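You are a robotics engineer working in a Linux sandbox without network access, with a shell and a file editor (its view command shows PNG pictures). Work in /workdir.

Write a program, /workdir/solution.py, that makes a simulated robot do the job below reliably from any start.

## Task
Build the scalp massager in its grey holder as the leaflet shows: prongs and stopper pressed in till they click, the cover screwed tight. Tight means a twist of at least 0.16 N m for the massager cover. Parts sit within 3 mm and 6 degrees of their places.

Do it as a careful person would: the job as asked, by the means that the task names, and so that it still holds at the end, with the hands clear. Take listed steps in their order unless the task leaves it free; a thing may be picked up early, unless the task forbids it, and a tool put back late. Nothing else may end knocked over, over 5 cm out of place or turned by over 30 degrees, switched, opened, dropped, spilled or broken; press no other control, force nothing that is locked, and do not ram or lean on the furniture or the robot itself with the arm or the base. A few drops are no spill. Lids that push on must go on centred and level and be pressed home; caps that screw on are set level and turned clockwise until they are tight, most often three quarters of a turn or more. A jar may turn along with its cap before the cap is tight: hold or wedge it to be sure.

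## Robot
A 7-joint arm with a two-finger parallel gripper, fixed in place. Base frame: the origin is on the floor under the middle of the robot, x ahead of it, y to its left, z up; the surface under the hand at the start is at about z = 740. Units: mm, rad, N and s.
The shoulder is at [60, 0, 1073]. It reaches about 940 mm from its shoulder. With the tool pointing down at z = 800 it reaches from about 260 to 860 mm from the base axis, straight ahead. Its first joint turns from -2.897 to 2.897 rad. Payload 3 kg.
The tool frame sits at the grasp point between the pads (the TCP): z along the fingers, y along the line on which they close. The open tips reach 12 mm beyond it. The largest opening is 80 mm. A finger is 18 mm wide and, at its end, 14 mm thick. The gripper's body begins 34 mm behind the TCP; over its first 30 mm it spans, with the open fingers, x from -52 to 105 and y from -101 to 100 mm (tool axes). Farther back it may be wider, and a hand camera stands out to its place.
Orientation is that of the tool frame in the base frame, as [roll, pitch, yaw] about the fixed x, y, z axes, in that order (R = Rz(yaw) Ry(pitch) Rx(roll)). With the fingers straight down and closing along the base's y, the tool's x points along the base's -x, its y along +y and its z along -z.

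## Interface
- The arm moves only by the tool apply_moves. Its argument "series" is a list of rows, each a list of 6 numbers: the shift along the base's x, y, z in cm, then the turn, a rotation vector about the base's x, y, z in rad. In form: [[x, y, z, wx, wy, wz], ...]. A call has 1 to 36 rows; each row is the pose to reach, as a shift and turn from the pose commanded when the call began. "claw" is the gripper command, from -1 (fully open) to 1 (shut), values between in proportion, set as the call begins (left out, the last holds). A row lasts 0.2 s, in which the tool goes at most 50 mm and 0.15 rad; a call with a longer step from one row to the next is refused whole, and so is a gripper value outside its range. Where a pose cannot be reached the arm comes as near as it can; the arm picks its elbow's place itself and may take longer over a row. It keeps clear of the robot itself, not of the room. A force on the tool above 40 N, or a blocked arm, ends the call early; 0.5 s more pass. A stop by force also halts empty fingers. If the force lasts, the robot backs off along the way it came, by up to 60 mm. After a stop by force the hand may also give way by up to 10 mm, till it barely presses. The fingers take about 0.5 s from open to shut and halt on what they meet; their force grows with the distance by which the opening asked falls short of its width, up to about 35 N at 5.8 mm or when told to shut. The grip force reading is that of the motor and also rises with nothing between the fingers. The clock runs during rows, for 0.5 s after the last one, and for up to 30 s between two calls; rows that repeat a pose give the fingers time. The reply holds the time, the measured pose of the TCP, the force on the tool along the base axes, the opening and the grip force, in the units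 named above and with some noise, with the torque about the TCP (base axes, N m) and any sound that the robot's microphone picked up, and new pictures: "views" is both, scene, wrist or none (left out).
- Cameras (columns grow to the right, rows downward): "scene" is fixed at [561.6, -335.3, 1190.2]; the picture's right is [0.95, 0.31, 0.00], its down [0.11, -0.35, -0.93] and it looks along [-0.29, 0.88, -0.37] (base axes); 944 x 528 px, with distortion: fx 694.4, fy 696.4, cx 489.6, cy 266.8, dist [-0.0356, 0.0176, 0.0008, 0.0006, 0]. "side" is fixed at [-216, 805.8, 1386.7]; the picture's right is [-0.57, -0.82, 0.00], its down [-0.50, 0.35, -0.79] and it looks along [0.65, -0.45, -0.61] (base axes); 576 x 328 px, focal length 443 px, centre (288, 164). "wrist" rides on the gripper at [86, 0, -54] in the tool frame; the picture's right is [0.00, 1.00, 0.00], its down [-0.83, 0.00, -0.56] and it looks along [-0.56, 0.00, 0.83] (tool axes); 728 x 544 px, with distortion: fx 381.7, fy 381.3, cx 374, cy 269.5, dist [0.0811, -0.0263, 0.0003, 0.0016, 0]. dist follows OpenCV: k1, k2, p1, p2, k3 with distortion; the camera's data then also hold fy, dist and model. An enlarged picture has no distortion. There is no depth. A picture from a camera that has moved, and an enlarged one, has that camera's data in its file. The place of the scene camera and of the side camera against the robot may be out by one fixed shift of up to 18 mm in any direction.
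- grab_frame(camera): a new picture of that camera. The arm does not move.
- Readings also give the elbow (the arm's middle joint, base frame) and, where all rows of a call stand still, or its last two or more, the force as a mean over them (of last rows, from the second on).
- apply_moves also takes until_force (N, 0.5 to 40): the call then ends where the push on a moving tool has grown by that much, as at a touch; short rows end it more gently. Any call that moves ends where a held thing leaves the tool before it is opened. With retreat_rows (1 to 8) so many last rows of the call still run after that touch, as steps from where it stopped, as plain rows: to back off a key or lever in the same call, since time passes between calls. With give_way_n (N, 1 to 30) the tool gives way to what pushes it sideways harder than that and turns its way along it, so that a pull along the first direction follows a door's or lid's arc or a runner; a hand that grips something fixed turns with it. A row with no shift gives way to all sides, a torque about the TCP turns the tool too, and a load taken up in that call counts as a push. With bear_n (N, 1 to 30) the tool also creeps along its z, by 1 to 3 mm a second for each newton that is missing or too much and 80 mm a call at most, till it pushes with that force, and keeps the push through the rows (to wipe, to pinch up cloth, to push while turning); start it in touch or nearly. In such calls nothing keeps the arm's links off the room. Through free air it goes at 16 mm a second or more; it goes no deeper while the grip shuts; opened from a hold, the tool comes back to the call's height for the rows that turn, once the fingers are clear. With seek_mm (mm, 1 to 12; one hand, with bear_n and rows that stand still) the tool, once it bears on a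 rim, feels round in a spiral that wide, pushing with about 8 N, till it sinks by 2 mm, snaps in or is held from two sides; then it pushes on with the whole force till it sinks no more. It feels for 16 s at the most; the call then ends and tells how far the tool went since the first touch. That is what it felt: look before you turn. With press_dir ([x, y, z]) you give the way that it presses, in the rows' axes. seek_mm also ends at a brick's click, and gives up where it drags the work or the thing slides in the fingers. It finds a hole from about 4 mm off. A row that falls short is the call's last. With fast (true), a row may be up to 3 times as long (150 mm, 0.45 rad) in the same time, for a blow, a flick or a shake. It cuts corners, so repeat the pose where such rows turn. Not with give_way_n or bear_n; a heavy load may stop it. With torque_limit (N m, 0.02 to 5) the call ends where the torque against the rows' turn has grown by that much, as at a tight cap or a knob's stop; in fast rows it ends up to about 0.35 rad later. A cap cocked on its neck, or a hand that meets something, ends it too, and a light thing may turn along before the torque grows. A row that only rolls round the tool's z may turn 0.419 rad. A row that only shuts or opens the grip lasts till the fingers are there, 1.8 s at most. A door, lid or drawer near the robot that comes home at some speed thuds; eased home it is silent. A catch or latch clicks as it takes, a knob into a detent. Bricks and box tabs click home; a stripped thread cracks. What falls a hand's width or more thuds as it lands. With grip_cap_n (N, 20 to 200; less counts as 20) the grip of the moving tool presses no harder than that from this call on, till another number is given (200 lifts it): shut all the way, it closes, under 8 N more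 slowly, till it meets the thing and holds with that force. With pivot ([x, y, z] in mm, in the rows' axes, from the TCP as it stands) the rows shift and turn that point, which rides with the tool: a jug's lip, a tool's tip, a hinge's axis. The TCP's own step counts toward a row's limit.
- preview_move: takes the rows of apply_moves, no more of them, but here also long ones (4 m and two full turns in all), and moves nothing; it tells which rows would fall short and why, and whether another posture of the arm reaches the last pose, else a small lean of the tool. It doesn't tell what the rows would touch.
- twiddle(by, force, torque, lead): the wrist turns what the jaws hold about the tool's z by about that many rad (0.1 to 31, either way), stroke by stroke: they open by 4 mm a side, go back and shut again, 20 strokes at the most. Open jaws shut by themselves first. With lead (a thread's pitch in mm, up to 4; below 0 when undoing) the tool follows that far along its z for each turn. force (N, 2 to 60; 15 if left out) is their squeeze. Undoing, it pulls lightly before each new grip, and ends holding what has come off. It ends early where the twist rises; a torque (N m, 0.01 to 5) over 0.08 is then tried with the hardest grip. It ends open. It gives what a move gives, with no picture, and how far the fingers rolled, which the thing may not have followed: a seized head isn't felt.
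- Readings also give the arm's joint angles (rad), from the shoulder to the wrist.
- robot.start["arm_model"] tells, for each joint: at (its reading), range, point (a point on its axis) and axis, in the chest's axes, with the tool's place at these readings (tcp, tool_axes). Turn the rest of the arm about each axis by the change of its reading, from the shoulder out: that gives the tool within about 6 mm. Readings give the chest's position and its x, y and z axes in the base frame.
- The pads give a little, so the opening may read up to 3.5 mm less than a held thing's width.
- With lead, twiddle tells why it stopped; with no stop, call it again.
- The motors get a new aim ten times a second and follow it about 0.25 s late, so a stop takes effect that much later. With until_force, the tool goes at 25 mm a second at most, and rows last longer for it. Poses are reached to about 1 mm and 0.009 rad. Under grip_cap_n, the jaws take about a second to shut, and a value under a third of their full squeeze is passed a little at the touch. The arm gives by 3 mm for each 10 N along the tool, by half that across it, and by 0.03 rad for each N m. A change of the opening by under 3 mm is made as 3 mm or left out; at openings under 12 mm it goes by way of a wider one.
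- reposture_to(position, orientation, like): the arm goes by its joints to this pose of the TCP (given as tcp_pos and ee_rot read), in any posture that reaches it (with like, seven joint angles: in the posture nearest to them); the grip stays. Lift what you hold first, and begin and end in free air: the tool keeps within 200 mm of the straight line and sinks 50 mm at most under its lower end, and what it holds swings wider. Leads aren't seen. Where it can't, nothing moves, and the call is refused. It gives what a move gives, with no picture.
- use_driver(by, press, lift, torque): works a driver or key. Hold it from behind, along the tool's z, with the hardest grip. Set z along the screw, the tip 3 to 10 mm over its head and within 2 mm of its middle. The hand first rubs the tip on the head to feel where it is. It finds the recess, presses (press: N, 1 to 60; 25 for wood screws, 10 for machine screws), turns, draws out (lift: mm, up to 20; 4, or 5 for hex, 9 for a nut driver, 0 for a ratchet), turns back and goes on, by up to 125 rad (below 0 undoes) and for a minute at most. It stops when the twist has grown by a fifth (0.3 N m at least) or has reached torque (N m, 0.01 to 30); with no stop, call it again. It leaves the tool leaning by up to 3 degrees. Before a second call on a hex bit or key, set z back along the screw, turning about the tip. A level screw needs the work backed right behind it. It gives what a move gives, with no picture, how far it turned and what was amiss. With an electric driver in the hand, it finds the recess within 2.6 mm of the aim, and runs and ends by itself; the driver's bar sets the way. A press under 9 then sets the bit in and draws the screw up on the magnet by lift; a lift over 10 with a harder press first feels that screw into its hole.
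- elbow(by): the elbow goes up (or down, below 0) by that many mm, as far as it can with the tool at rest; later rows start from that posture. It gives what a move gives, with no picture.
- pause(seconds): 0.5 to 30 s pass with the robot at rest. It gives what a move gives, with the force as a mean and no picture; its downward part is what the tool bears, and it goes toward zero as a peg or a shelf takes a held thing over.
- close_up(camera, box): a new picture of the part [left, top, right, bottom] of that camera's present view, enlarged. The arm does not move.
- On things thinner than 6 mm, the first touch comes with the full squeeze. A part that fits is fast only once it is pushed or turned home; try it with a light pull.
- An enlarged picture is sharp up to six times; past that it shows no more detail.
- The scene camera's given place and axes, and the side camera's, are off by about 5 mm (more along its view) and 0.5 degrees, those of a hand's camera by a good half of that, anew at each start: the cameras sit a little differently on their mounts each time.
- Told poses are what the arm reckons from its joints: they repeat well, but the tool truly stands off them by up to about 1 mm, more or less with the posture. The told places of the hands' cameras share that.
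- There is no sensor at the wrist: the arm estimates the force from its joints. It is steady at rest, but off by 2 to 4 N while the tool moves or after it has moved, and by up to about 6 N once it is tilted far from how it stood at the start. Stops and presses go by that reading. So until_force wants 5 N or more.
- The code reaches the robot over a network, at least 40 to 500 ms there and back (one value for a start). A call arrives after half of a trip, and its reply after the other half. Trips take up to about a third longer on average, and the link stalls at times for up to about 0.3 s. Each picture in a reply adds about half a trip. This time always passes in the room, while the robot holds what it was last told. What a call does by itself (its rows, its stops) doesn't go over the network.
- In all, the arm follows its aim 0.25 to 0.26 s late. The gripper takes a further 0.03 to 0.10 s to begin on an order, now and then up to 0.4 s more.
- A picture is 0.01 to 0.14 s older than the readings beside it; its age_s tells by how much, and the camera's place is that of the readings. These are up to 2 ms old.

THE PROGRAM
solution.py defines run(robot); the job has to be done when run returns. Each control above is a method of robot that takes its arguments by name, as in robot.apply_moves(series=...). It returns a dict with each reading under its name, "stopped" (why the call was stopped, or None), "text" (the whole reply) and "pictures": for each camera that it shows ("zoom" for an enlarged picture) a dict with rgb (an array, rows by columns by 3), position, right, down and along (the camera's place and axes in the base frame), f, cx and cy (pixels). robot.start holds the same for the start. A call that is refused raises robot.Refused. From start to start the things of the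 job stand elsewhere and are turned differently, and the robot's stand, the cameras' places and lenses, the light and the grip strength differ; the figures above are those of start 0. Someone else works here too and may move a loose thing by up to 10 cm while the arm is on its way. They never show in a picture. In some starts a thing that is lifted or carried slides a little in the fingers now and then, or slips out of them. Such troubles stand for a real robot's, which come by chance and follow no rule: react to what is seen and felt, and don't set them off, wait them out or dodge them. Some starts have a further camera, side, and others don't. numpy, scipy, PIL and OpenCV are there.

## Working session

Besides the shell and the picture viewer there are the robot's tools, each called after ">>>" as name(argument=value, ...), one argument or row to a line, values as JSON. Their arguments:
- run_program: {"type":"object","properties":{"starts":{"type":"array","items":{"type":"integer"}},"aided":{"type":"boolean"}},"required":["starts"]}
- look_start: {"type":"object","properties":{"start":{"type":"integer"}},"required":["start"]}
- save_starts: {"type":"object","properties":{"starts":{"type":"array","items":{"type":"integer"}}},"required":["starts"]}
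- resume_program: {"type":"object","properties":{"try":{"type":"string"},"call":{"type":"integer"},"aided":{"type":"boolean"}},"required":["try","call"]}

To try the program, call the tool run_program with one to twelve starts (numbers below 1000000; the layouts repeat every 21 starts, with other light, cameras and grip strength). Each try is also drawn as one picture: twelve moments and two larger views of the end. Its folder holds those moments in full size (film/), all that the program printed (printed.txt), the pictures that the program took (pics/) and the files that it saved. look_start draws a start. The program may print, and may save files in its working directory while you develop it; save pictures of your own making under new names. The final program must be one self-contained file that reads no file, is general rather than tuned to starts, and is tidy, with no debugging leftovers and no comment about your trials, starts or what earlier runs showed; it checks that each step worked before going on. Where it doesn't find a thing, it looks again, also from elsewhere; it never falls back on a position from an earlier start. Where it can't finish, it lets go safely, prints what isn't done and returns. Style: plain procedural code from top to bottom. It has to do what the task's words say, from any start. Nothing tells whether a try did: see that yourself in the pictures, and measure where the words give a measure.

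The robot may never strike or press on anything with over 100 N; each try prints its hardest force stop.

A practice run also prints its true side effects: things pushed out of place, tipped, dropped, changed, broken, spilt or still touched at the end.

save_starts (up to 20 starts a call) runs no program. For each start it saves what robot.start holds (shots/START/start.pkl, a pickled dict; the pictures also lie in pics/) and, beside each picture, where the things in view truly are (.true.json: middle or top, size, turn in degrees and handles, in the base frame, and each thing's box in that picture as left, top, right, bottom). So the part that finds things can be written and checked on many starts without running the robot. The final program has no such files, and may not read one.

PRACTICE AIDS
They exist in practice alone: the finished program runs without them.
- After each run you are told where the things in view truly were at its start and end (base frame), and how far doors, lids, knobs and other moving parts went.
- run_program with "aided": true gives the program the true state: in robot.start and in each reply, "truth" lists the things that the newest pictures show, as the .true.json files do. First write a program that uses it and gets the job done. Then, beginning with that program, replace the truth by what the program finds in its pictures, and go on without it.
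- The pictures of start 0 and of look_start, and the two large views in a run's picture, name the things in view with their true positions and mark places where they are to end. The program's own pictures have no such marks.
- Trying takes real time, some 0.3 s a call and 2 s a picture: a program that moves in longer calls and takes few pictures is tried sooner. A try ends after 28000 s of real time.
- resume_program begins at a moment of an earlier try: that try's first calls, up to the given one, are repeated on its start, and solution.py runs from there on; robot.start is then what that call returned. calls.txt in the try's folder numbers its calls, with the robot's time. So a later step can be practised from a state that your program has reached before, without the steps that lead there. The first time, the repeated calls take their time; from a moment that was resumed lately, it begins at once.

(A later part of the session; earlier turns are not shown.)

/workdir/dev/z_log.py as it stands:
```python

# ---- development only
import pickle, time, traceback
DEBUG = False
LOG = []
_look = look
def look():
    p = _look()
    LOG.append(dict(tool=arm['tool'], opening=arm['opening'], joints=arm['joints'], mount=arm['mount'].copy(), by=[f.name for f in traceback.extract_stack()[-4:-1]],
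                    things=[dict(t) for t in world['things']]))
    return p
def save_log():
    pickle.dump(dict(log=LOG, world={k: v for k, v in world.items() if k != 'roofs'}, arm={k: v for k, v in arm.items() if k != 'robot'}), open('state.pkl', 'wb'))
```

>>> run_program(
  starts=[7,1],
  aided=true,
)

```text
start 7: the program ran to its end; ended at 55 s after 26 calls; force stops 0; side effects: none; picture: runs/016_start7/film.png
truly, at the start (base frame, mm): prong plate middle [126.0, 473.0, 747.0], turned 17.0 degrees; oil tank middle [253.0, 584.0, 776.0], turned -177.0 degrees; roller prong middle [395.0, 618.0, 746.0], turned 11.0 degrees; roller prong middle [487.0, 477.0, 746.0], turned 18.0 degrees; roller prong middle [325.0, 628.0, 746.0], turned -20.0 degrees; roller prong middle [554.0, 318.0, 746.0], turned -55.0 degrees; roller prong middle [561.0, 454.0, 746.0], turned 3.0 degrees; massager cover middle [538.0, 582.0, 774.0], turned -117.0 degrees; filler stopper middle [525.0, 365.0, 783.0], turned 180.0 degrees; address label middle [-25.0, 463.0, 815.0], turned 0.0 degrees; label feeder middle [-25.0, 506.0, 777.0], turned 0.0 degrees; massager leaflet middle [348.0, 768.0, 873.0], turned 2.0 degrees; prong block middle [440.0, 365.0, 760.0], turned 0.0 degrees; balm tin middle [-45.0, 355.0, 750.0], turned 0.0 degrees; pink mailer right inner wall middle [-137.0, 439.0, 741.0], turned to 0.0 degrees (shut 90.0, open 0.0)
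truly, at the end (base frame, mm): prong plate middle [126.0, 473.0, 747.0], turned 17.0 degrees; oil tank middle [253.0, 584.0, 776.0], turned -177.0 degrees; roller prong middle [395.0, 618.0, 746.0], turned 11.0 degrees; roller prong middle [487.0, 477.0, 746.0], turned 18.0 degrees; roller prong middle [325.0, 628.0, 746.0], turned -20.0 degrees; roller prong middle [554.0, 318.0, 746.0], turned -55.0 degrees; roller prong middle [561.0, 454.0, 746.0], turned 3.0 degrees; massager cover middle [538.0, 582.0, 774.0], turned -117.0 degrees; filler stopper middle [525.0, 365.0, 783.0], turned 180.0 degrees; prong block middle [440.0, 365.0, 760.0], turned 0.0 degrees; massager leaflet middle [348.0, 768.0, 873.0], turned 2.0 degrees; address label middle [-25.0, 463.0, 815.0], turned 0.0 degrees; label feeder middle [-25.0, 506.0, 777.0], turned 0.0 degrees
truly, parts that move: pink mailer right inner wall turns from 90 (shut) to 0 (open) degrees: 0 at the start, 0 to 0 on the way, 0 at the end
mount [-0.72 -1.32  1.5   0.   -0.18 -0.09 -4.83  0.86  0.   -0.   -0.    0.19
 -0.    0.    0.08]
     try leaflet [416.  837.4 740. ] 0.46 0.02
     try leaflet [418.2 678.4 740. ] 0.72 0.23
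     try leaflet [174.6 876.8 740. ] 0.38 0.1
     try leaflet [ 35.  547.6 740. ] 0.36 0.05
     try leaflet [ 43.8 791.8 740. ] 0.16 0.02
mount [-1.21 -3.12  2.05 -0.2  -0.13 -0.01  0.14  0.11  0.   -0.    0.   -0.
 -0.15 -0.09 -0.5   0.15  0.09  0.64]
notch [0.12 0.44 0.24 0.8 ]
cpu 11.3 10 pics

start 1: the program ran to its end; ended at 209 s after 62 calls; force stops 0; side effects: none; picture: runs/016_start1/film.png
truly, at the start (base frame, mm): prong plate middle [786.0, 187.0, 747.0], turned 93.0 degrees; oil tank middle [918.0, 177.0, 776.0], turned 79.0 degrees; roller prong middle [849.0, 48.0, 747.0], turned 151.0 degrees; roller prong middle [620.0, -98.0, 746.0], turned -34.0 degrees; roller prong middle [882.0, -126.0, 746.0], turned 167.0 degrees; roller prong middle [724.0, 8.0, 746.0], turned 155.0 degrees; massager cover middle [757.0, -164.0, 774.0], turned -168.0 degrees; filler stopper middle [665.0, -175.0, 783.0], turned 90.0 degrees; prong block middle [665.0, -90.0, 760.0], turned -90.0 degrees
truly, at the end (base frame, mm): prong plate middle [786.0, 187.0, 747.0], turned 93.0 degrees; oil tank middle [918.0, 177.0, 776.0], turned 79.0 degrees; roller prong middle [803.0, -23.0, 752.0], turned 9.0 degrees; roller prong middle [849.0, 48.0, 747.0], turned 151.0 degrees; roller prong middle [620.0, -98.0, 746.0], turned -34.0 degrees; roller prong middle [882.0, -126.0, 746.0], turned 167.0 degrees; roller prong middle [724.0, 8.0, 746.0], turned 155.0 degrees; massager cover middle [757.0, -164.0, 774.0], turned -168.0 degrees; filler stopper middle [665.0, -175.0, 783.0], turned 90.0 degrees; prong block middle [665.0, -90.0, 760.0], turned -90.0 degrees; massager leaflet middle [1092.0, 54.0, 873.0], turned -94.0 degrees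; address label middle [763.0, 375.0, 815.0], turned -90.0 degrees; label feeder middle [806.0, 375.0, 777.0], turned -90.0 degrees
truly, parts that move: pink mailer right inner wall turns from 90 (shut) to 0 (open) degrees: 0 at the start, 0 to 0 on the way, 0 at the end; pink mailer right wall top turns from 90 (shut) to 0 (open) degrees: 0 at the start, 0 to 0 on the way, 0 at the end; pink mailer right front ear turns from 90 (shut) to 0 (open) degrees: -0 at the start, -0 to -0 on the way, -0 at the end; pink mailer right outer wall turns from 90 (shut) to 0 (open) degrees: -0 at the start, -0 to -0 on the way, -0 at the end; pink mailer right back ear turns from 90 (shut) to 0 (open) degrees: 0 at the start, 0 to 0 on the way, 0 at the end; pink mailer right lid wing turns from 90 (shut) to 0 (open) degrees: 0 at the start, 0 to 0 on the way, 0 at the end
0.38
     try prong [800.1 -17.5 753.6] 0.38 0.43
     try prong [717.3 468.9 747.4] 0.38 0.24
     try prong [692.6 461.7 747.1] 0.19 0.12
     try prong [797.8 -14.7 754. ] 0.11 0.44
     try prong [799.7 -17.2 753.3] 0.4 0.46
     try prong [717.3 468.9 747.4] 0.38 0.24
     try prong [692.6 461.7 747.1] 0.19 0.12
     try prong [797.5 -14.2 753.6] 0.12 0.45
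     try prong [799.7 -17.2 753.3] 0.4 0.46
     try prong [717.3 468.9 747.4] 0.38 0.24
     try prong [692.6 461.7 747.1] 0.19 0.12
     try prong [797.5 -14.2 753.6] 0.12 0.45
     try prong [799.7 -17.2 753.3] 0.4 0.46
     try prong [715.7 469.2 747. ] 0.22 0.16
     try prong [735.9 462.9 747.1] 0.17 0.14
     try prong [703.3 463.  746.7] 0.14 0.14
     try prong [797.5 -14.2 753.6] 0.12 0.45
     try prong [799.7 -17.2 753.3] 0.4 0.46
     try prong [715.7 469.2 747. ] 0.22 0.16
     try prong [735.9 462.9 747.1] 0.17 0.14
     try prong [703.3 463.  746.7] 0.14 0.14
     try prong [797.5 -14.2 753.6] 0.12 0.45
     try prong [799.7 -17.2 753.3] 0.4 0.46
     try prong [715.7 469.2 747. ] 0.22 0.16
     try prong [735.9 462.9 747.1] 0.17 0.14
     try prong [703.3 463.  746.7] 0.14 0.14
     try prong [797.5 -14.2 753.6] 0.12 0.45
     try prong [799.7 -17.2 753.3] 0.4 0.46
     try prong [760.2 469.3 746.5] 0.23 0.12
     try prong [715.7 469.3 746.9] 0.24 0.14
     try prong [750.8 463.  747.1] 0.15 0.11
     try prong [688.2 462.9 746.6] 0.15 0.11
     try prong [799.8 -17.2 753.5] 0.37 0.47
     try prong [760.2 469.3 746.5] 0.23 0.12
     try prong [715.7 469.3 746.9] 0.24 0.14
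     try prong [750.8 463.  747.1] 0.15 0.11
     try prong [688.2 462.9 746.6] 0.15 0.11
     try prong [799.8 -17.2 753.5] 0.37 0.47
     try prong [760.2 469.3 746.5] 0.23 0.12
     try prong [715.7 469.3 746.9] 0.24 0.14
     try prong [750.8 463.  747.1] 0.15 0.11
     try prong [688.2 462.9 746.6] 0.15 0.11
     try prong [799.8 -17.2 753.5] 0.37 0.47
     try prong [760.2 469.3 746.5] 0.23 0.12
     try prong [715.7 469.3 746.9] 0.24 0.14
     try prong [750.8 463.  747.1] 0.15 0.11
     try prong [688.2 462.9 746.6] 0.15 0.11
     try prong [799.7 -17.5 753.6] 0.37 0.47
     try prong [760.2 469.3 746.5] 0.23 0.12
     try prong [715.7 469.3 746.9] 0.24 0.14
     try prong [750.8 463.  747.1] 0.15 0.11
     try prong [688.2 462.9 746.6] 0.15 0.11
mount [ 1.78 -0.4  -2.17  0.47 -0.01 -0.08 -0.08 -0.07 -0.   -0.   -0.   -0.
  0.03  0.1  -0.45 -0.03 -0.1   0.39]
notch [0.56 0.21 0.62 0.15]
cpu 103.9 24 pics
```

```bash
cd /workdir; ls dev; wc -l dev/*.py; cat dev/mk.sh; cat dev/a_head.py dev/b_kin.py dev/c_shapes.py
```

```text
a_head.py
b_kin.py
c_shapes.py
ch.py
collect.py
d_vision.py
e_search.py
f_room.py
g_motion.py
h_survey.py
lib.py
lm.py
meas.py
meas2.py
meas3.py
meas4.py
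mk.sh
mont.py
sv.py
t1.py
t2.py
x0.py
z_log.py
z_survey.py
   92 dev/a_head.py
   64 dev/b_kin.py
  116 dev/c_shapes.py
   20 dev/ch.py
   28 dev/collect.py
  181 dev/d_vision.py
  135 dev/e_search.py
  145 dev/f_room.py
   81 dev/g_motion.py
  127 dev/h_survey.py
   24 dev/lib.py
    7 dev/lm.py
   25 dev/meas.py
   19 dev/meas2.py
   54 dev/meas3.py
   24 dev/meas4.py
   10 dev/mont.py
    9 dev/sv.py
   20 dev/t1.py
   31 dev/t2.py
   59 dev/x0.py
   13 dev/z_log.py
    8 dev/z_survey.py
 1292 total
#!/bin/bash
cd /workdir; cat dev/[a-w]_*.py dev/z_log.py "$@" > solution.py; python3 -m py_compile solution.py
"""Build the scalp massager in its holder: plate, five prongs, tank, cover, stopper.

Lengths are in mm, and poses are 4 x 4 matrices in the base frame.
"""
import itertools
from functools import cache

import cv2
import numpy as np
from scipy.ndimage import binary_erosion, map_coordinates
from scipy.spatial.transform import Rotation

TABLE = 740.0
UP = np.array([0.0, 0.0, 1.0])

arm = {}     # the robot, its model and its latest readings
world = {}   # what the pictures have shown so far


class Trouble(Exception):
    """A step did not go as planned; it may be tried again after a new look."""


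# ---------------------------------------------------------------- poses

def pose(position=(0, 0, 0), axes=np.eye(3)):
    result = np.eye(4)
    result[:3, :3], result[:3, 3] = axes, position
    return result


def turn(axis, degrees):
    return pose(axes=Rotation.from_euler(axis, degrees, degrees=True).as_matrix())


def flat(x, y, z, yaw=0.0):
    return pose((x, y, z)) @ turn('z', yaw)


def raised(place, height):
    return pose(UP * height) @ place


def apply(place, points):
    """Points in the frame of one pose, or of each of a stack of poses, in base coordinates."""
    points = np.asarray(points, float)
    origin = place[..., :3, 3] if points.ndim == 1 else place[..., None, :3, 3]
    return points @ np.swapaxes(place[..., :3, :3], -1, -2) + origin


def inv(place):
    return np.linalg.inv(place)


def unit(vector):
    return vector / (np.linalg.norm(vector, axis=-1, keepdims=True) + 1e-12)


def bearing(vector):
    return np.degrees(np.arctan2(vector[1], vector[0]))


def heading(yaw):
    return turn('z', yaw)[:3, 0]


def apart(one, other):
    """The distance (mm) and the angle (rad) between two poses."""
    angle = Rotation.from_matrix(one[:3, :3] @ other[:3, :3].T).magnitude()
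    return np.linalg.norm(one[:3, 3] - other[:3, 3]), angle


def lean(place):
    """Degrees between a pose's z axis and the vertical."""
    return np.degrees(np.arccos(np.clip(place[2, 2], -1, 1)))


def hand_down(position, yaw, tilt=0.0, roll=0.0):
    """A tool pose with the fingers down and the camera toward yaw; a tilt above 0 raises the camera."""
    return flat(*position, yaw) @ turn('x', 180 + roll) @ turn('y', tilt)


def between(start, end, shares):
    """Poses on the straight way from start to end."""
    shares = np.asarray(shares, float)[:, None]
    spin = Rotation.from_matrix(end[:3, :3] @ start[:3, :3].T).as_rotvec()
    result = np.tile(start, (len(shares), 1, 1))
    result[:, :3, :3] = Rotation.from_rotvec(shares * spin).as_matrix() @ start[:3, :3]
    result[:, :3, 3] += shares * (end[:3, 3] - start[:3, 3])
    return result


# ---------------------------------------------------------------- the arm's kinematics

def learn_arm(start):
    model = start['arm_model']
    chest = pose(start['chest position'], np.array(start['chest axes']).T)
    arm['zero'] = np.array(model['at'])
    arm['low'], arm['high'] = np.array(model['range']).T
    arm['points'] = apply(chest, model['point'])
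    arm['axes'] = unit(np.array(model['axis']) @ chest[:3, :3].T)
    arm['zero tool'] = pose(start['tcp_pos'], Rotation.from_euler('xyz', start['ee_rot']).as_matrix())


def forward(joints):
    """For a stack of postures: a point on each joint's axis, the axes, and the tool poses."""
    link = np.tile(np.eye(4), (len(joints), 1, 1))
    points, axes = [], []
    for j, (point, axis) in enumerate(zip(arm['points'], arm['axes'])):
        points.append(apply(link, point))
        axes.append(link[:, :3, :3] @ axis)
        step = np.tile(np.eye(4), (len(joints), 1, 1))
        step[:, :3, :3] = Rotation.from_rotvec((joints[:, j] - arm['zero'][j])[:, None] * axis).as_matrix()
        step[:, :3, 3] = point - step[:, :3, :3] @ point
        link = link @ step
    return np.stack(points, 1), np.stack(axes, 1), link @ arm['zero tool']


def joint_room(joints):
    """How far each posture stays from the joints' ends and from a stretched elbow (rad)."""
    room = np.minimum(joints - arm['low'], arm['high'] - joints).min(-1)
    return np.minimum(room, joints[..., 3] - 0.5)


def solve(targets, joints, steps=8, relax=False):
    """Postures for a stack of tool poses by the least joint motion, and whether they get there.

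    With relax, the spare freedom is used to keep the joints off their ends and the elbow up.
    """
    joints = np.array(joints, float)
    for step in range(steps + 1):
        points, axes, tools = forward(joints)
        spin = Rotation.from_matrix(targets[..., :3, :3] @ np.swapaxes(tools[:, :3, :3], 1, 2)).as_rotvec()
        error = np.c_[(targets[..., :3, 3] - tools[:, :3, 3]) / 300, spin]
        if step == steps:
            return joints, np.linalg.norm(error, axis=1) < 0.004
        jacobian = np.concatenate([np.cross(axes, tools[:, None, :3, 3] - points) / 300, axes], 2)
        across = np.swapaxes(jacobian, 1, 2)
        inverse = jacobian @ np.linalg.inv(across @ jacobian + 0.001 * np.eye(6))
        change = (inverse @ error[..., None])[..., 0]
        if relax and step < steps - 6:
            wish = np.exp(4 * (arm['low'] - joints)) - np.exp(4 * (joints - arm['high']))
            wish[:, 2] -= 0.08 * joints[:, 2]
            change += wish - (inverse @ across @ wish[..., None])[..., 0]
        change /= np.maximum(1, np.abs(change).max(1, keepdims=True) / 0.4)
        joints = np.clip(joints + change, arm['low'], arm['high'])


def seed_postures(target):
    swing = np.radians(bearing(target[:3, 3] - arm['points'][0]))
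    seeds = [[swing + side, 0.5, -1.2 * side, 1.9, bend, 0.8, roll]
             for side, bend in ((0, 0), (0.6, 1.2), (-0.6, -1.2), (0.5, -1.2), (-0.5, 1.2))
             for roll in (1.0, -1.0, -2.8)]
    return np.array(seeds + [arm['joints']])



# ---------------------------------------------------------------- shapes

def turned(profile, x=0.0, y=0.0):
    """A round solid about an upright axis, from rows of (z, inner radius, outer radius)."""
    return {'middle': (x, y), 'half': (1, 1), 'round': True, 'profile': np.array(profile, float)}


def disc(radius, z, x=0.0, y=0.0):
    return turned([(z, 0, radius), (z + 0.1, 0, radius)], x, y)


def box(x, y, z, hollow=False):
    """A box from the ranges of its coordinates; a hollow one cuts into the solids listed before it."""
    return {'middle': (np.mean(x), np.mean(y)), 'half': (np.ptp(x) / 2, np.ptp(y) / 2), 'round': False,
            'profile': np.array([(min(z), hollow, 1), (max(z), hollow, 1)], float)}


HOLES = [(0, 0), (16.6, 16.6), (-16.6, 16.6), (-16.6, -16.6), (16.6, -16.6)]
SEAT = 44.0          # the plate's underside above the holder's
FLOOR = 4.5          # the plate's floor above its underside
PRONG_TIP = np.array([0, 0, -32.8])
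STOPPER_ON_BLOCK = flat(102.3, 0, 40)

# A part's z axis points up once it is built in, and its origin lies in the face that it then rests on.
SHAPES = {
    'holder': [box((-56, 56), (-56, 56), (0, 6)),
               turned([(6, 36.5, 49), (SEAT, 36.5, 49), (SEAT, 42.3, 49), (47.5, 42.3, 49)]),
               box((-50, 50), (-8.5, 8.5), (SEAT, 48), hollow=True)],
    'plate': [turned([(0, 0, 41.1), (FLOOR, 0, 41.1), (FLOOR, 35.3, 37.2), (14.5, 35.3, 37.2)]),
              box((43.3, 55.7), (-6, 6), (0, 14.7)), box((-55.7, -43.3), (-6, 6), (0, 14.7)),
              box((-44, 44), (-6, 6), (0, FLOOR))],
    'prong': [turned([(-31.6, 0, 2.0), (-30.5, 0, 2.6), (-27.5, 0, 3.65), (-12, 0, 4.9), (0, 0, 4.9), (0, 0, 7.0),
                      (3.5, 0, 7.1), (3.5, 0, 5.6), (15.9, 0, 5.6), (16.6, 0, 5.0)])],
    'tank': [turned([(0, 0, 34), (38, 0, 34), (46, 0, 10.7), (72, 0, 10.7)])],
    'cover': [turned([(0, 38, 41.2), (40, 38, 41.2), (42.2, 36, 39.6), (50, 12, 21.8), (67, 12, 21.8), (68, 12, 21)])],
    'stopper': [turned([(-8, 0, 6.5), (0, 0, 6.5), (0, 0, 10.6), (13, 0, 10.6), (14, 0, 9.6)])],
    'block': [box((-87.7, 122.3), (-28, 28), (0, 3)), box((-87.7, 122.3), (-21, 21), (3, 40))],
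    'leaflet': [box((-210, 210), (0, 2), (0, 297))],
    'plate holes': [disc(5.25, FLOOR, *hole) for hole in HOLES],
    'block holes': [disc(5.2, 40, 34.5 * k) for k in range(-2, 3)],
    'tank mouth': [disc(7.1, 72)],
}

HAND_BODY = [box((-17, 17), (-100, 100), (-60, -34)), box((-25, 25), (-100, 100), (-100, -60)),
             box((-52, -17), (-16, 16), (-80, -45)), box((17, 76), (-10, 10), (-90, -62)),
             box((76, 98), (-13, 13), (-81, -49)), box((98, 108), (-13, 13), (-75, -57)),
             box((-42, 42), (-95, 95), (-160, -100))]


def fingers(opening):
    return [box((-9.5, 9.5), (side * opening / 2, side * (opening / 2 + thickness)), z)
            for side in (-1, 1) for thickness, z in ((15, (-6, 12)), (20.5, (-14, -6)), (25.5, (-34, -14)))]


def inside(solids, points):
    result = np.zeros(points.shape[:-1], bool)
    for solid in solids:
        z, inner, outer = solid['profile'].T
        level = (points[..., 2] >= z[0]) & (points[..., 2] <= z[-1])
        some = points[level]
        across = np.abs(some[:, :2] - solid['middle']) / solid['half']
        size = np.hypot(*across.T) if solid['round'] else np.maximum(*across.T)
        result[level] = np.where(size < np.interp(some[:, 2], z, outer),
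                                 size >= np.interp(some[:, 2], z, inner), result[level])
    return result


def corners(solid):
    """The solid's surface as a grid of vertices: along its profile, and round its axis."""
    rows = solid['profile']
    path = np.r_[rows[:, [2, 0]], rows[::-1, [1, 0]]]
    path = path[np.abs(path - np.roll(path, 1, 0)).sum(1) > 0]
    angles = np.linspace(0, 2 * np.pi, 60, endpoint=False)
    ring = np.c_[np.cos(angles), np.sin(angles)] if solid['round'] else [(1, 1), (-1, 1), (-1, -1), (1, -1)]
    xy = path[:, None, :1] * np.multiply(ring, solid['half']) + solid['middle']
    return np.dstack([xy, np.repeat(path[:, 1:], len(ring), 1)])


@cache
def creases(kind):
    """Points on the edges between a shape's facets: place, direction, and both facets' normals."""
    found = []
    for grid in map(corners, SHAPES[kind]):
        onward, around = np.roll(grid, -1, 0) - grid, np.roll(grid, -1, 1) - grid
        normals = unit(np.cross(around + np.roll(around, -1, 0), onward))
        for edges, axis in ((onward, 1), (around, 0)):
            flats = [a.reshape(-1, 3) for a in (grid, edges, normals, np.roll(normals, 1, axis))]
            for k, (start, edge, one, other) in enumerate(zip(*flats)):
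                share = np.linalg.norm(edge) / 2.0
                count = round(share) if share > 1 else int(k * share % 1 < share)
                found += [(start + edge * (i + 0.5) / count, unit(edge), one, other) for i in range(count)]
    points, _, one, other = found = np.array(found).swapaxes(0, 1)
    return found[:, inside(SHAPES[kind], points - 0.03 * (one + other))]


@cache
def skin(kind):
    """Points a millimetre apart all over a shape's surface."""
    vertices = np.concatenate([corners(solid).reshape(-1, 3) for solid in SHAPES[kind]])
    axes = [np.linspace(low + 0.01, high - 0.01, int(high - low) + 2)
            for low, high in zip(vertices.min(0), vertices.max(0))]
    grid = np.stack(np.meshgrid(*axes), -1)
    filled = inside(SHAPES[kind], grid)
    return grid[filled & ~binary_erosion(filled)]


def box_skin(boxes, spacing):
    found = []
    for vertices in (corners(solid).reshape(-1, 3) for solid in boxes):
        low, high = vertices.min(0), vertices.max(0)
        axes = [np.linspace(a, b, int((b - a) / spacing) + 2) for a, b in zip(low, high)]
        grid = np.stack(np.meshgrid(*axes), -1).reshape(-1, 3)
        found.append(grid[((grid == low) | (grid == high)).any(1)])
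    return np.concatenate(found)
```

```bash
cd /workdir; cat dev/d_vision.py dev/e_search.py
```

```text
# ---------------------------------------------------------------- pictures and outlines

CAMERA_IN_TOOL = np.array([86.0, 0.0, -54.0])
WOOD = np.array([200.0, 172.0, 130.0])   # every picture is scaled so that the table has this colour

# Each of these is above zero where a pixel has the thing's colour.
COLOURS = {
    'holder': lambda r, g, b: np.minimum(25 - (r - b), 0.8 * (125 - g)),
    'plate': lambda r, g, b: np.minimum(0.5 * (r - 95), 2 * (b - 0.8 * r)),
    'prong': lambda r, g, b: r + b - 2.15 * g - 6,
    'tank': lambda r, g, b: r - 2.3 * b - 15,
    'cover': lambda r, g, b: g - 1.15 * r - 6,
    'stopper': lambda r, g, b: np.minimum(0.5 * (r - 95), 2 * (b - 0.8 * r)),
    'leaflet': lambda r, g, b: b - 0.8 * r + 5,
    'plate holes': lambda r, g, b: hollows(b, 0.8),
    'block holes': lambda r, g, b: hollows(r, 0.5),
    'tank mouth': lambda r, g, b: hollows(r, 0.8),
}
LOOKS = {'plate': ('plate', 'plate holes'), 'block': ('block holes',), 'tank': ('tank', 'tank mouth')}


def hollows(image, share):
    """Above zero in spots that are darker than this share of their surroundings."""
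    return share * cv2.morphologyEx(image.copy(), cv2.MORPH_CLOSE, np.ones((71, 71))) - image


def is_wood(rgb):
    red, green, blue = np.moveaxis(np.log(rgb + 8), -1, 0)
    return (np.abs(red - green - 0.16) < 0.24) & (np.abs(green - blue - 0.36) < 0.24)


def develop(shot):
    """A picture of the wrist camera, freed from distortion and from colour cast."""
    lens = np.array([[shot['f'], 0, shot['cx']], [0, shot['fy'], shot['cy']], [0, 0, 1]])
    rgb = cv2.GaussianBlur(shot['rgb'].astype(np.float32), (0, 0), 0.8)
    rgb = cv2.undistort(rgb, lens, np.array(shot['dist']))
    wood = is_wood(rgb)
    if wood.mean() > 0.03:
        arm['gain'] = (WOOD / np.median(rgb[wood], 0)).astype(np.float32)
    told = pose(shot['position'], np.array([shot['right'], shot['down'], shot['along']]).T)
    return {'rgb': rgb * arm['gain'], 'lens': lens, 'told': told, 'tool': arm['tool'], 'opening': arm['opening']}


def colour(picture, kind):
    if kind not in picture:
        picture[kind] = COLOURS[kind](*np.moveaxis(picture['rgb'], -1, 0))
    return picture[kind]


def camera(picture):
    return picture['told'] @ arm['mount']


def pixels(picture, points):
    seen = apply(inv(camera(picture)), points) @ picture['lens'].T
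    return seen[..., :2] / np.maximum(seen[..., 2:], 1e-3)


def on_level(picture, spots, height):
    """Where the rays through these pixels meet a level plane."""
    eye = camera(picture)
    rays = np.c_[spots, np.ones(len(spots))] @ inv(picture['lens']).T @ eye[:3, :3].T
    return eye[:3, 3] + rays * (height - eye[2, 3]) / np.minimum(rays[:, 2:], -1e-3)


def sample(image, spots, outside=np.nan):
    return map_coordinates(image, [spots[..., 1], spots[..., 0]], order=1, cval=outside)


def blocked(picture, points, things):
    """Which points are out of the picture, or behind the fingers or one of these things."""
    eye = camera(picture)[:3, 3]
    hidden = np.isnan(sample(picture['rgb'][..., 0], pixels(picture, points)))
    ways = unit(eye - points)[:, None]
    near_eye = eye - ways * np.arange(50, 125, 2.0)[:, None]
    before = np.arange(50, 125, 2.0) < np.linalg.norm(eye - points, axis=1)[:, None]
    hidden |= (inside(fingers(picture['opening'] - 1), apply(inv(picture['tool']), near_eye)) & before).any(1)
    for thing in things:
        local = apply(inv(thing['place']), points[:, None] + ways * np.arange(2, 100, 2.0)[:, None])
        if np.linalg.norm(local[:, ::8], axis=2).min(initial=999) < 140:
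            hidden |= inside(SHAPES[thing['kind']], local).any(1)
    return hidden


def outline(kind, place, picture):
    """Points on a thing's outline as the camera sees it, and the way out of the thing at each."""
    points, along, one, other = creases(kind)
    rays = points - apply(inv(place), camera(picture)[:3, 3])
    rim = (rays * one).sum(1) * (rays * other).sum(1) < 0
    points, rays, between_facets = points[rim], unit(rays[rim]), (one + other)[rim]
    out = unit(np.cross(along[rim], rays))
    out *= np.sign((out * between_facets).sum(1, keepdims=True))
    steps = np.r_[np.arange(-70, 70, 2.5), np.arange(-4.4, 4.5, 0.8)][:, None]
    free = ~inside(SHAPES[kind], (points + 0.3 * out)[:, None] + rays[:, None] * steps).any(1)
    return apply(place, points[free]), out[free] @ place[:3, :3].T


def edges(kind, place, picture, others, reach):
    """The visible outline: its points, the ways out, and how far out (mm) the picture has the edge.

    The last is NaN where no edge of the thing's colour lies within reach. The fourth result is the
    size of a pixel at each point.
    """
    found = []
    for look in LOOKS.get(kind, [kind]):
        points, out = outline(look, place, picture)
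        things = list(others) + [{'kind': kind, 'place': place}] * (look != kind)
        seen = ~blocked(picture, points + 0.7 * out + 0.5 * UP, things) & ~blocked(picture, points - 0.7 * out + 0.5 * UP, things)
        points, out = points[seen], out[seen]
        size = 1 / np.linalg.norm(pixels(picture, points + out) - pixels(picture, points), axis=1)
        found.append((points, out, nearest_edge(picture, look, points, out, size, reach), size))
    return [np.concatenate(part) for part in zip(*found)]


def nearest_edge(picture, look, points, out, size, reach):
    span = int(2 * reach / np.median(size)) + 4 if len(points) else 4
    steps = np.arange(-span - 4, span + 5) / 2
    lines = points[:, None] + (size[:, None] * steps)[..., None] * out[:, None]
    values = sample(colour(picture, look), pixels(picture, lines))
    within, beyond = values[:, :-8], values[:, 8:]
    fall = values[:, 3:-5] - values[:, 5:-3]
    worth = np.where((within > 0) & (beyond < 0.3 * within) & (within - beyond > 14), fall, 0)
    peak = (fall >= np.roll(fall, 1, 1)) & (fall >= np.roll(fall, -1, 1))
    worth = (worth * peak * np.exp(-(steps[4:-4] * 2 / span) ** 2))[:, 1:-1]
    best, rows = np.nan_to_num(worth).argmax(1) + 1, np.arange(len(points))
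    a, b, c = (fall[rows, best + k] for k in (-1, 0, 1))
    offset = (steps[4:-4][best] + (c - a) / (4 * (2 * b - a - c) + 1e-6)) * size
    return np.where(worth[rows, best - 1] > 0, offset, np.nan)


def leverage(points, out, frame):
    """How far each point moves outward as its thing shifts (mm) and turns (degrees) in a frame."""
    out = out @ frame[:3, :3]
    return np.c_[out, np.radians(np.cross(apply(inv(frame), points), out))]


def nudge(step):
    return pose(step[:3], Rotation.from_rotvec(step[3:], degrees=True).as_matrix())


def robust_step(matches, spread, done, reach, worth=25):
    """The least-squares step from matches (leverage, offsets, pixel sizes) and a prior of this spread.

    Neighbouring matches err alike, so all of them together count as no more than worth.
    """
    rows, offsets, sizes = (np.concatenate(part) for part in zip(*matches))
    found = np.isfinite(offsets)
    rows, offsets, sizes = rows[found], offsets[found], sizes[found]
    prior = np.diag(1 / np.maximum(spread, 1e-3) ** 2)
    step = np.zeros(len(spread))
    for scale in (reach, reach / 2, reach / 4, reach / 6):
        misfit = (offsets - rows @ step) / np.maximum(scale, 0.6 * sizes)
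        weights = 1 / (1 + misfit ** 2) ** 2 / (0.5 * sizes) ** 2 / max(1, len(rows) / worth)
        step = np.linalg.solve(rows.T * weights @ rows + prior, rows.T * weights @ offsets - prior @ done)
    return step


def fit(kind, guess, pictures, spread, others=(), reach=6.0, frame=None):
    """The pose near a guess whose outline agrees best with the pictures, and the share that agrees.

    spread: how far the guess may be off, along (mm) and about (degrees) the axes of the frame, which
    are those of the base through the thing's origin unless given.
    """
    frame = pose(guess[:3, 3]) if frame is None else frame
    done = np.zeros(6)
    for reach in np.geomspace(reach, 1.2, 4 + int(reach / 4)):
        moved = frame @ nudge(done)
        found = [edges(kind, moved @ inv(frame) @ guess, picture, others, reach) for picture in pictures]
        matches = [(leverage(points, out, moved), offsets, sizes) for points, out, offsets, sizes in found]
        done = done + robust_step(matches, np.array(spread, float), done, reach)
    place = frame @ nudge(done) @ inv(frame) @ guess
    return place, agreement(kind, place, pictures, others)


def agreement(kind, place, pictures, others=()):
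    """The share of a thing's visible outline that the pictures bear out; little counts where little shows."""
    found = [edges(kind, place, picture, others, 1.5) for picture in pictures]
    good = np.concatenate([np.abs(offsets) < 0.5 + sizes for _, _, offsets, sizes in found])
    return good.sum() / max(len(good), 0.6 * len(outline(LOOKS.get(kind, [kind])[0], place, pictures[0])[0]), 1)


# ---------------------------------------------------------------- finding things on the table

SPAN = 500   # the maps reach this far to each side of world['middle']

# How each thing rests, the height at which it is best told from above, and the turns worth trying.
RESTING = {
    'holder': (np.eye(4), 6, range(0, 90, 10)),
    'leaflet': (turn('x', -27), 0, range(0, 360, 6)),
    'block': (np.eye(4), 40, range(0, 180, 4)),
    'stopper': (flat(0, 0, 40), 54, [0]),
    'plate': (np.eye(4), 9, range(0, 180, 10)),
    'tank': (np.eye(4), 38, [0]),
    'cover': (np.eye(4), 42, [0]),
    'prong': (flat(8, 0, 6.9) @ turn('y', 83), 7, range(0, 180, 12)),
}
CONVINCING = {'holder': 0.65, 'tank': 0.35, 'cover': 0.35, 'leaflet': 0.3, 'block': 0.4}


def cells(points, size):
    """Row and column of the map cell under each point."""
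    index = np.clip(np.rint((points[..., :2] - world['middle'][:2] + SPAN) / size), 0, 2 * SPAN // size)
    return index[..., 0].astype(int), index[..., 1].astype(int)


def cell_points(size, height=TABLE):
    steps = np.arange(-SPAN, SPAN + 1, size)
    return np.stack(np.meshgrid(steps, steps, [0], indexing='ij'), -1)[:, :, 0] + [*world['middle'][:2], height]


def top_view(pictures, test, height, size):
    """For each map cell at this height, the share of the pictures that show it and pass the test there."""
    grid, layers = cell_points(size, height), []
    for picture in pictures:
        image = np.where(picture['rgb'].any(-1), test(picture), np.nan).astype(np.float32)
        for solid in fingers(picture['opening']):
            spots = pixels(picture, apply(picture['tool'], corners(solid).reshape(-1, 3)))
            cv2.fillConvexPoly(image, cv2.convexHull(spots.astype(np.int32)), np.nan)
        layers.append(sample(image, pixels(picture, grid)))
    return np.nansum(layers, 0) / np.maximum(np.isfinite(layers).sum(0), 1)


def round_kernel(radius):
    return cv2.getStructuringElement(cv2.MORPH_ELLIPSE, (2 * int(radius) + 1,) * 2)


def stamp(look, place, size):
    """A filter that answers with 1 where a thing, turned as given, is seen from above."""
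    spots = np.rint(apply(place, skin(look))[:, :2] / size).astype(int)
    half = np.abs(spots).max() + 3
    shape = np.zeros((2 * half + 1,) * 2, np.float32)
    shape[tuple((spots + half).T)] = 1
    band = cv2.dilate(shape, round_kernel(2)) - shape
    return shape / shape.sum() - band / band.sum()


def lie_down(place):
    """The pose in which a prong comes to rest here, on the table or on the holder's or block's foot."""
    way = heading(bearing(place[:3, 2]))
    z, _, radius = SHAPES['prong'][0]['profile'].T
    points = np.array([*place[:2, 3], TABLE + 0.5]) + z[:, None] * way
    ground = np.zeros(len(z))
    for thing in known('holder', 'block'):
        foot = SHAPES[thing['kind']][:1]
        ground[inside(foot, apply(inv(thing['place']), points))] = foot[0]['profile'][-1, 0]
    slopes = np.linspace(-0.2, 0.4, 61)
    heights = (ground + radius - slopes[:, None] * (z + 5)).max(1)
    slope = slopes[heights.argmin()]
    height = TABLE + heights.min() + 5 * slope
    return flat(*place[:2, 3], height, bearing(way)) @ turn('y', 90 - np.degrees(np.arcsin(slope)))


def fit_resting(kind, guess, pictures, others, reach):
    if kind != 'prong':
        return fit(kind, guess, pictures, (reach, reach, 0.7, 0, 0, 10), others, reach)
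    guess, _ = fit(kind, lie_down(guess), pictures, (reach, reach, 3, 4, 4, 15), others, reach)
    return fit(kind, lie_down(guess), pictures, (2, 2, 1, 3, 3, 5), others, 2)


def known(*kinds, but=None):
    return [thing for thing in world['things'] if thing is not but and (not kinds or thing['kind'] in kinds)]


def search(kind, pictures, count=1):
    """Add up to count things of this kind that the pictures show to the known ones."""
    rest, height, yaws = RESTING[kind]
    look = LOOKS.get(kind, [kind])[0]
    size = {'leaflet': 8, 'holder': 4}.get(kind, 2)
    share = top_view(pictures, lambda picture: colour(picture, look) > 0, TABLE + height, size)
    if kind == 'prong':
        share -= cv2.morphologyEx(share, cv2.MORPH_OPEN, round_kernel(9))
    if kind != 'holder':
        share *= world['area'][::size // 2, ::size // 2]
    for thing in known(kind):
        share = erase(share, thing, size)
    stamps = [stamp(look, turn('z', yaw) @ rest, size) for yaw in yaws]
    for _ in range(count + 4):
        scores = np.array([cv2.filter2D(share, -1, each, borderType=cv2.BORDER_CONSTANT) for each in stamps])
        if kind == 'leaflet':
            scores *= [(cell_points(size) - world['middle']) @ heading(yaw + 90) > 0 for yaw in yaws]
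        if scores.max() < 0.08:
            return
        k, *cell = np.unravel_index(scores.argmax(), scores.shape)
        spot = cell_points(size)[tuple(cell)][:2]
        guesses = [flat(*spot, TABLE, yaws[k] + flip) @ rest for flip in (0, 180)[:1 + (kind == 'prong')]]
        place, quality = max((fit_resting(kind, guess, pictures, known(), 3 * size) for guess in guesses), key=second)
        print('     try', kind, np.round(place[:3, 3], 1), round(scores.max(), 2), round(quality, 2)) if DEBUG or quality < 0.5 else 0  # DEV
        if quality > CONVINCING.get(kind, 0.5):
            world['things'].append({'kind': kind, 'place': place, 'set': False})
            count -= 1
        if count == 0:
            return
        share = erase(share, {'kind': look, 'place': place if quality > CONVINCING.get(kind, 0.5) else guesses[0]}, size)


def second(pair):
    return pair[1]


def erase(image, thing, size, margin=3):
    covered = np.zeros(image.shape, np.uint8)
    covered[cells(apply(thing['place'], skin(thing['kind'])), size)] = 1
    return image * (cv2.dilate(covered, round_kernel(margin / size)) == 0)


def map_table(pictures):
    """Where bare wood shows, and the table's extent."""
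    wood = top_view(pictures, lambda picture: is_wood(picture['rgb']), TABLE, 2) > 0.15
    wood = cv2.morphologyEx(wood.astype(np.uint8), cv2.MORPH_OPEN, round_kernel(4))
    _, labels, stats, _ = cv2.connectedComponentsWithStats(wood)
    top = labels == 1 + stats[1:, cv2.CC_STAT_AREA].argmax()
    world['wood'] = wood
    world['table'] = cv2.fillConvexPoly(np.zeros_like(wood), cv2.convexHull(cv2.findNonZero(top.astype(np.uint8))), 1)
    world['area'] = world['table']
```

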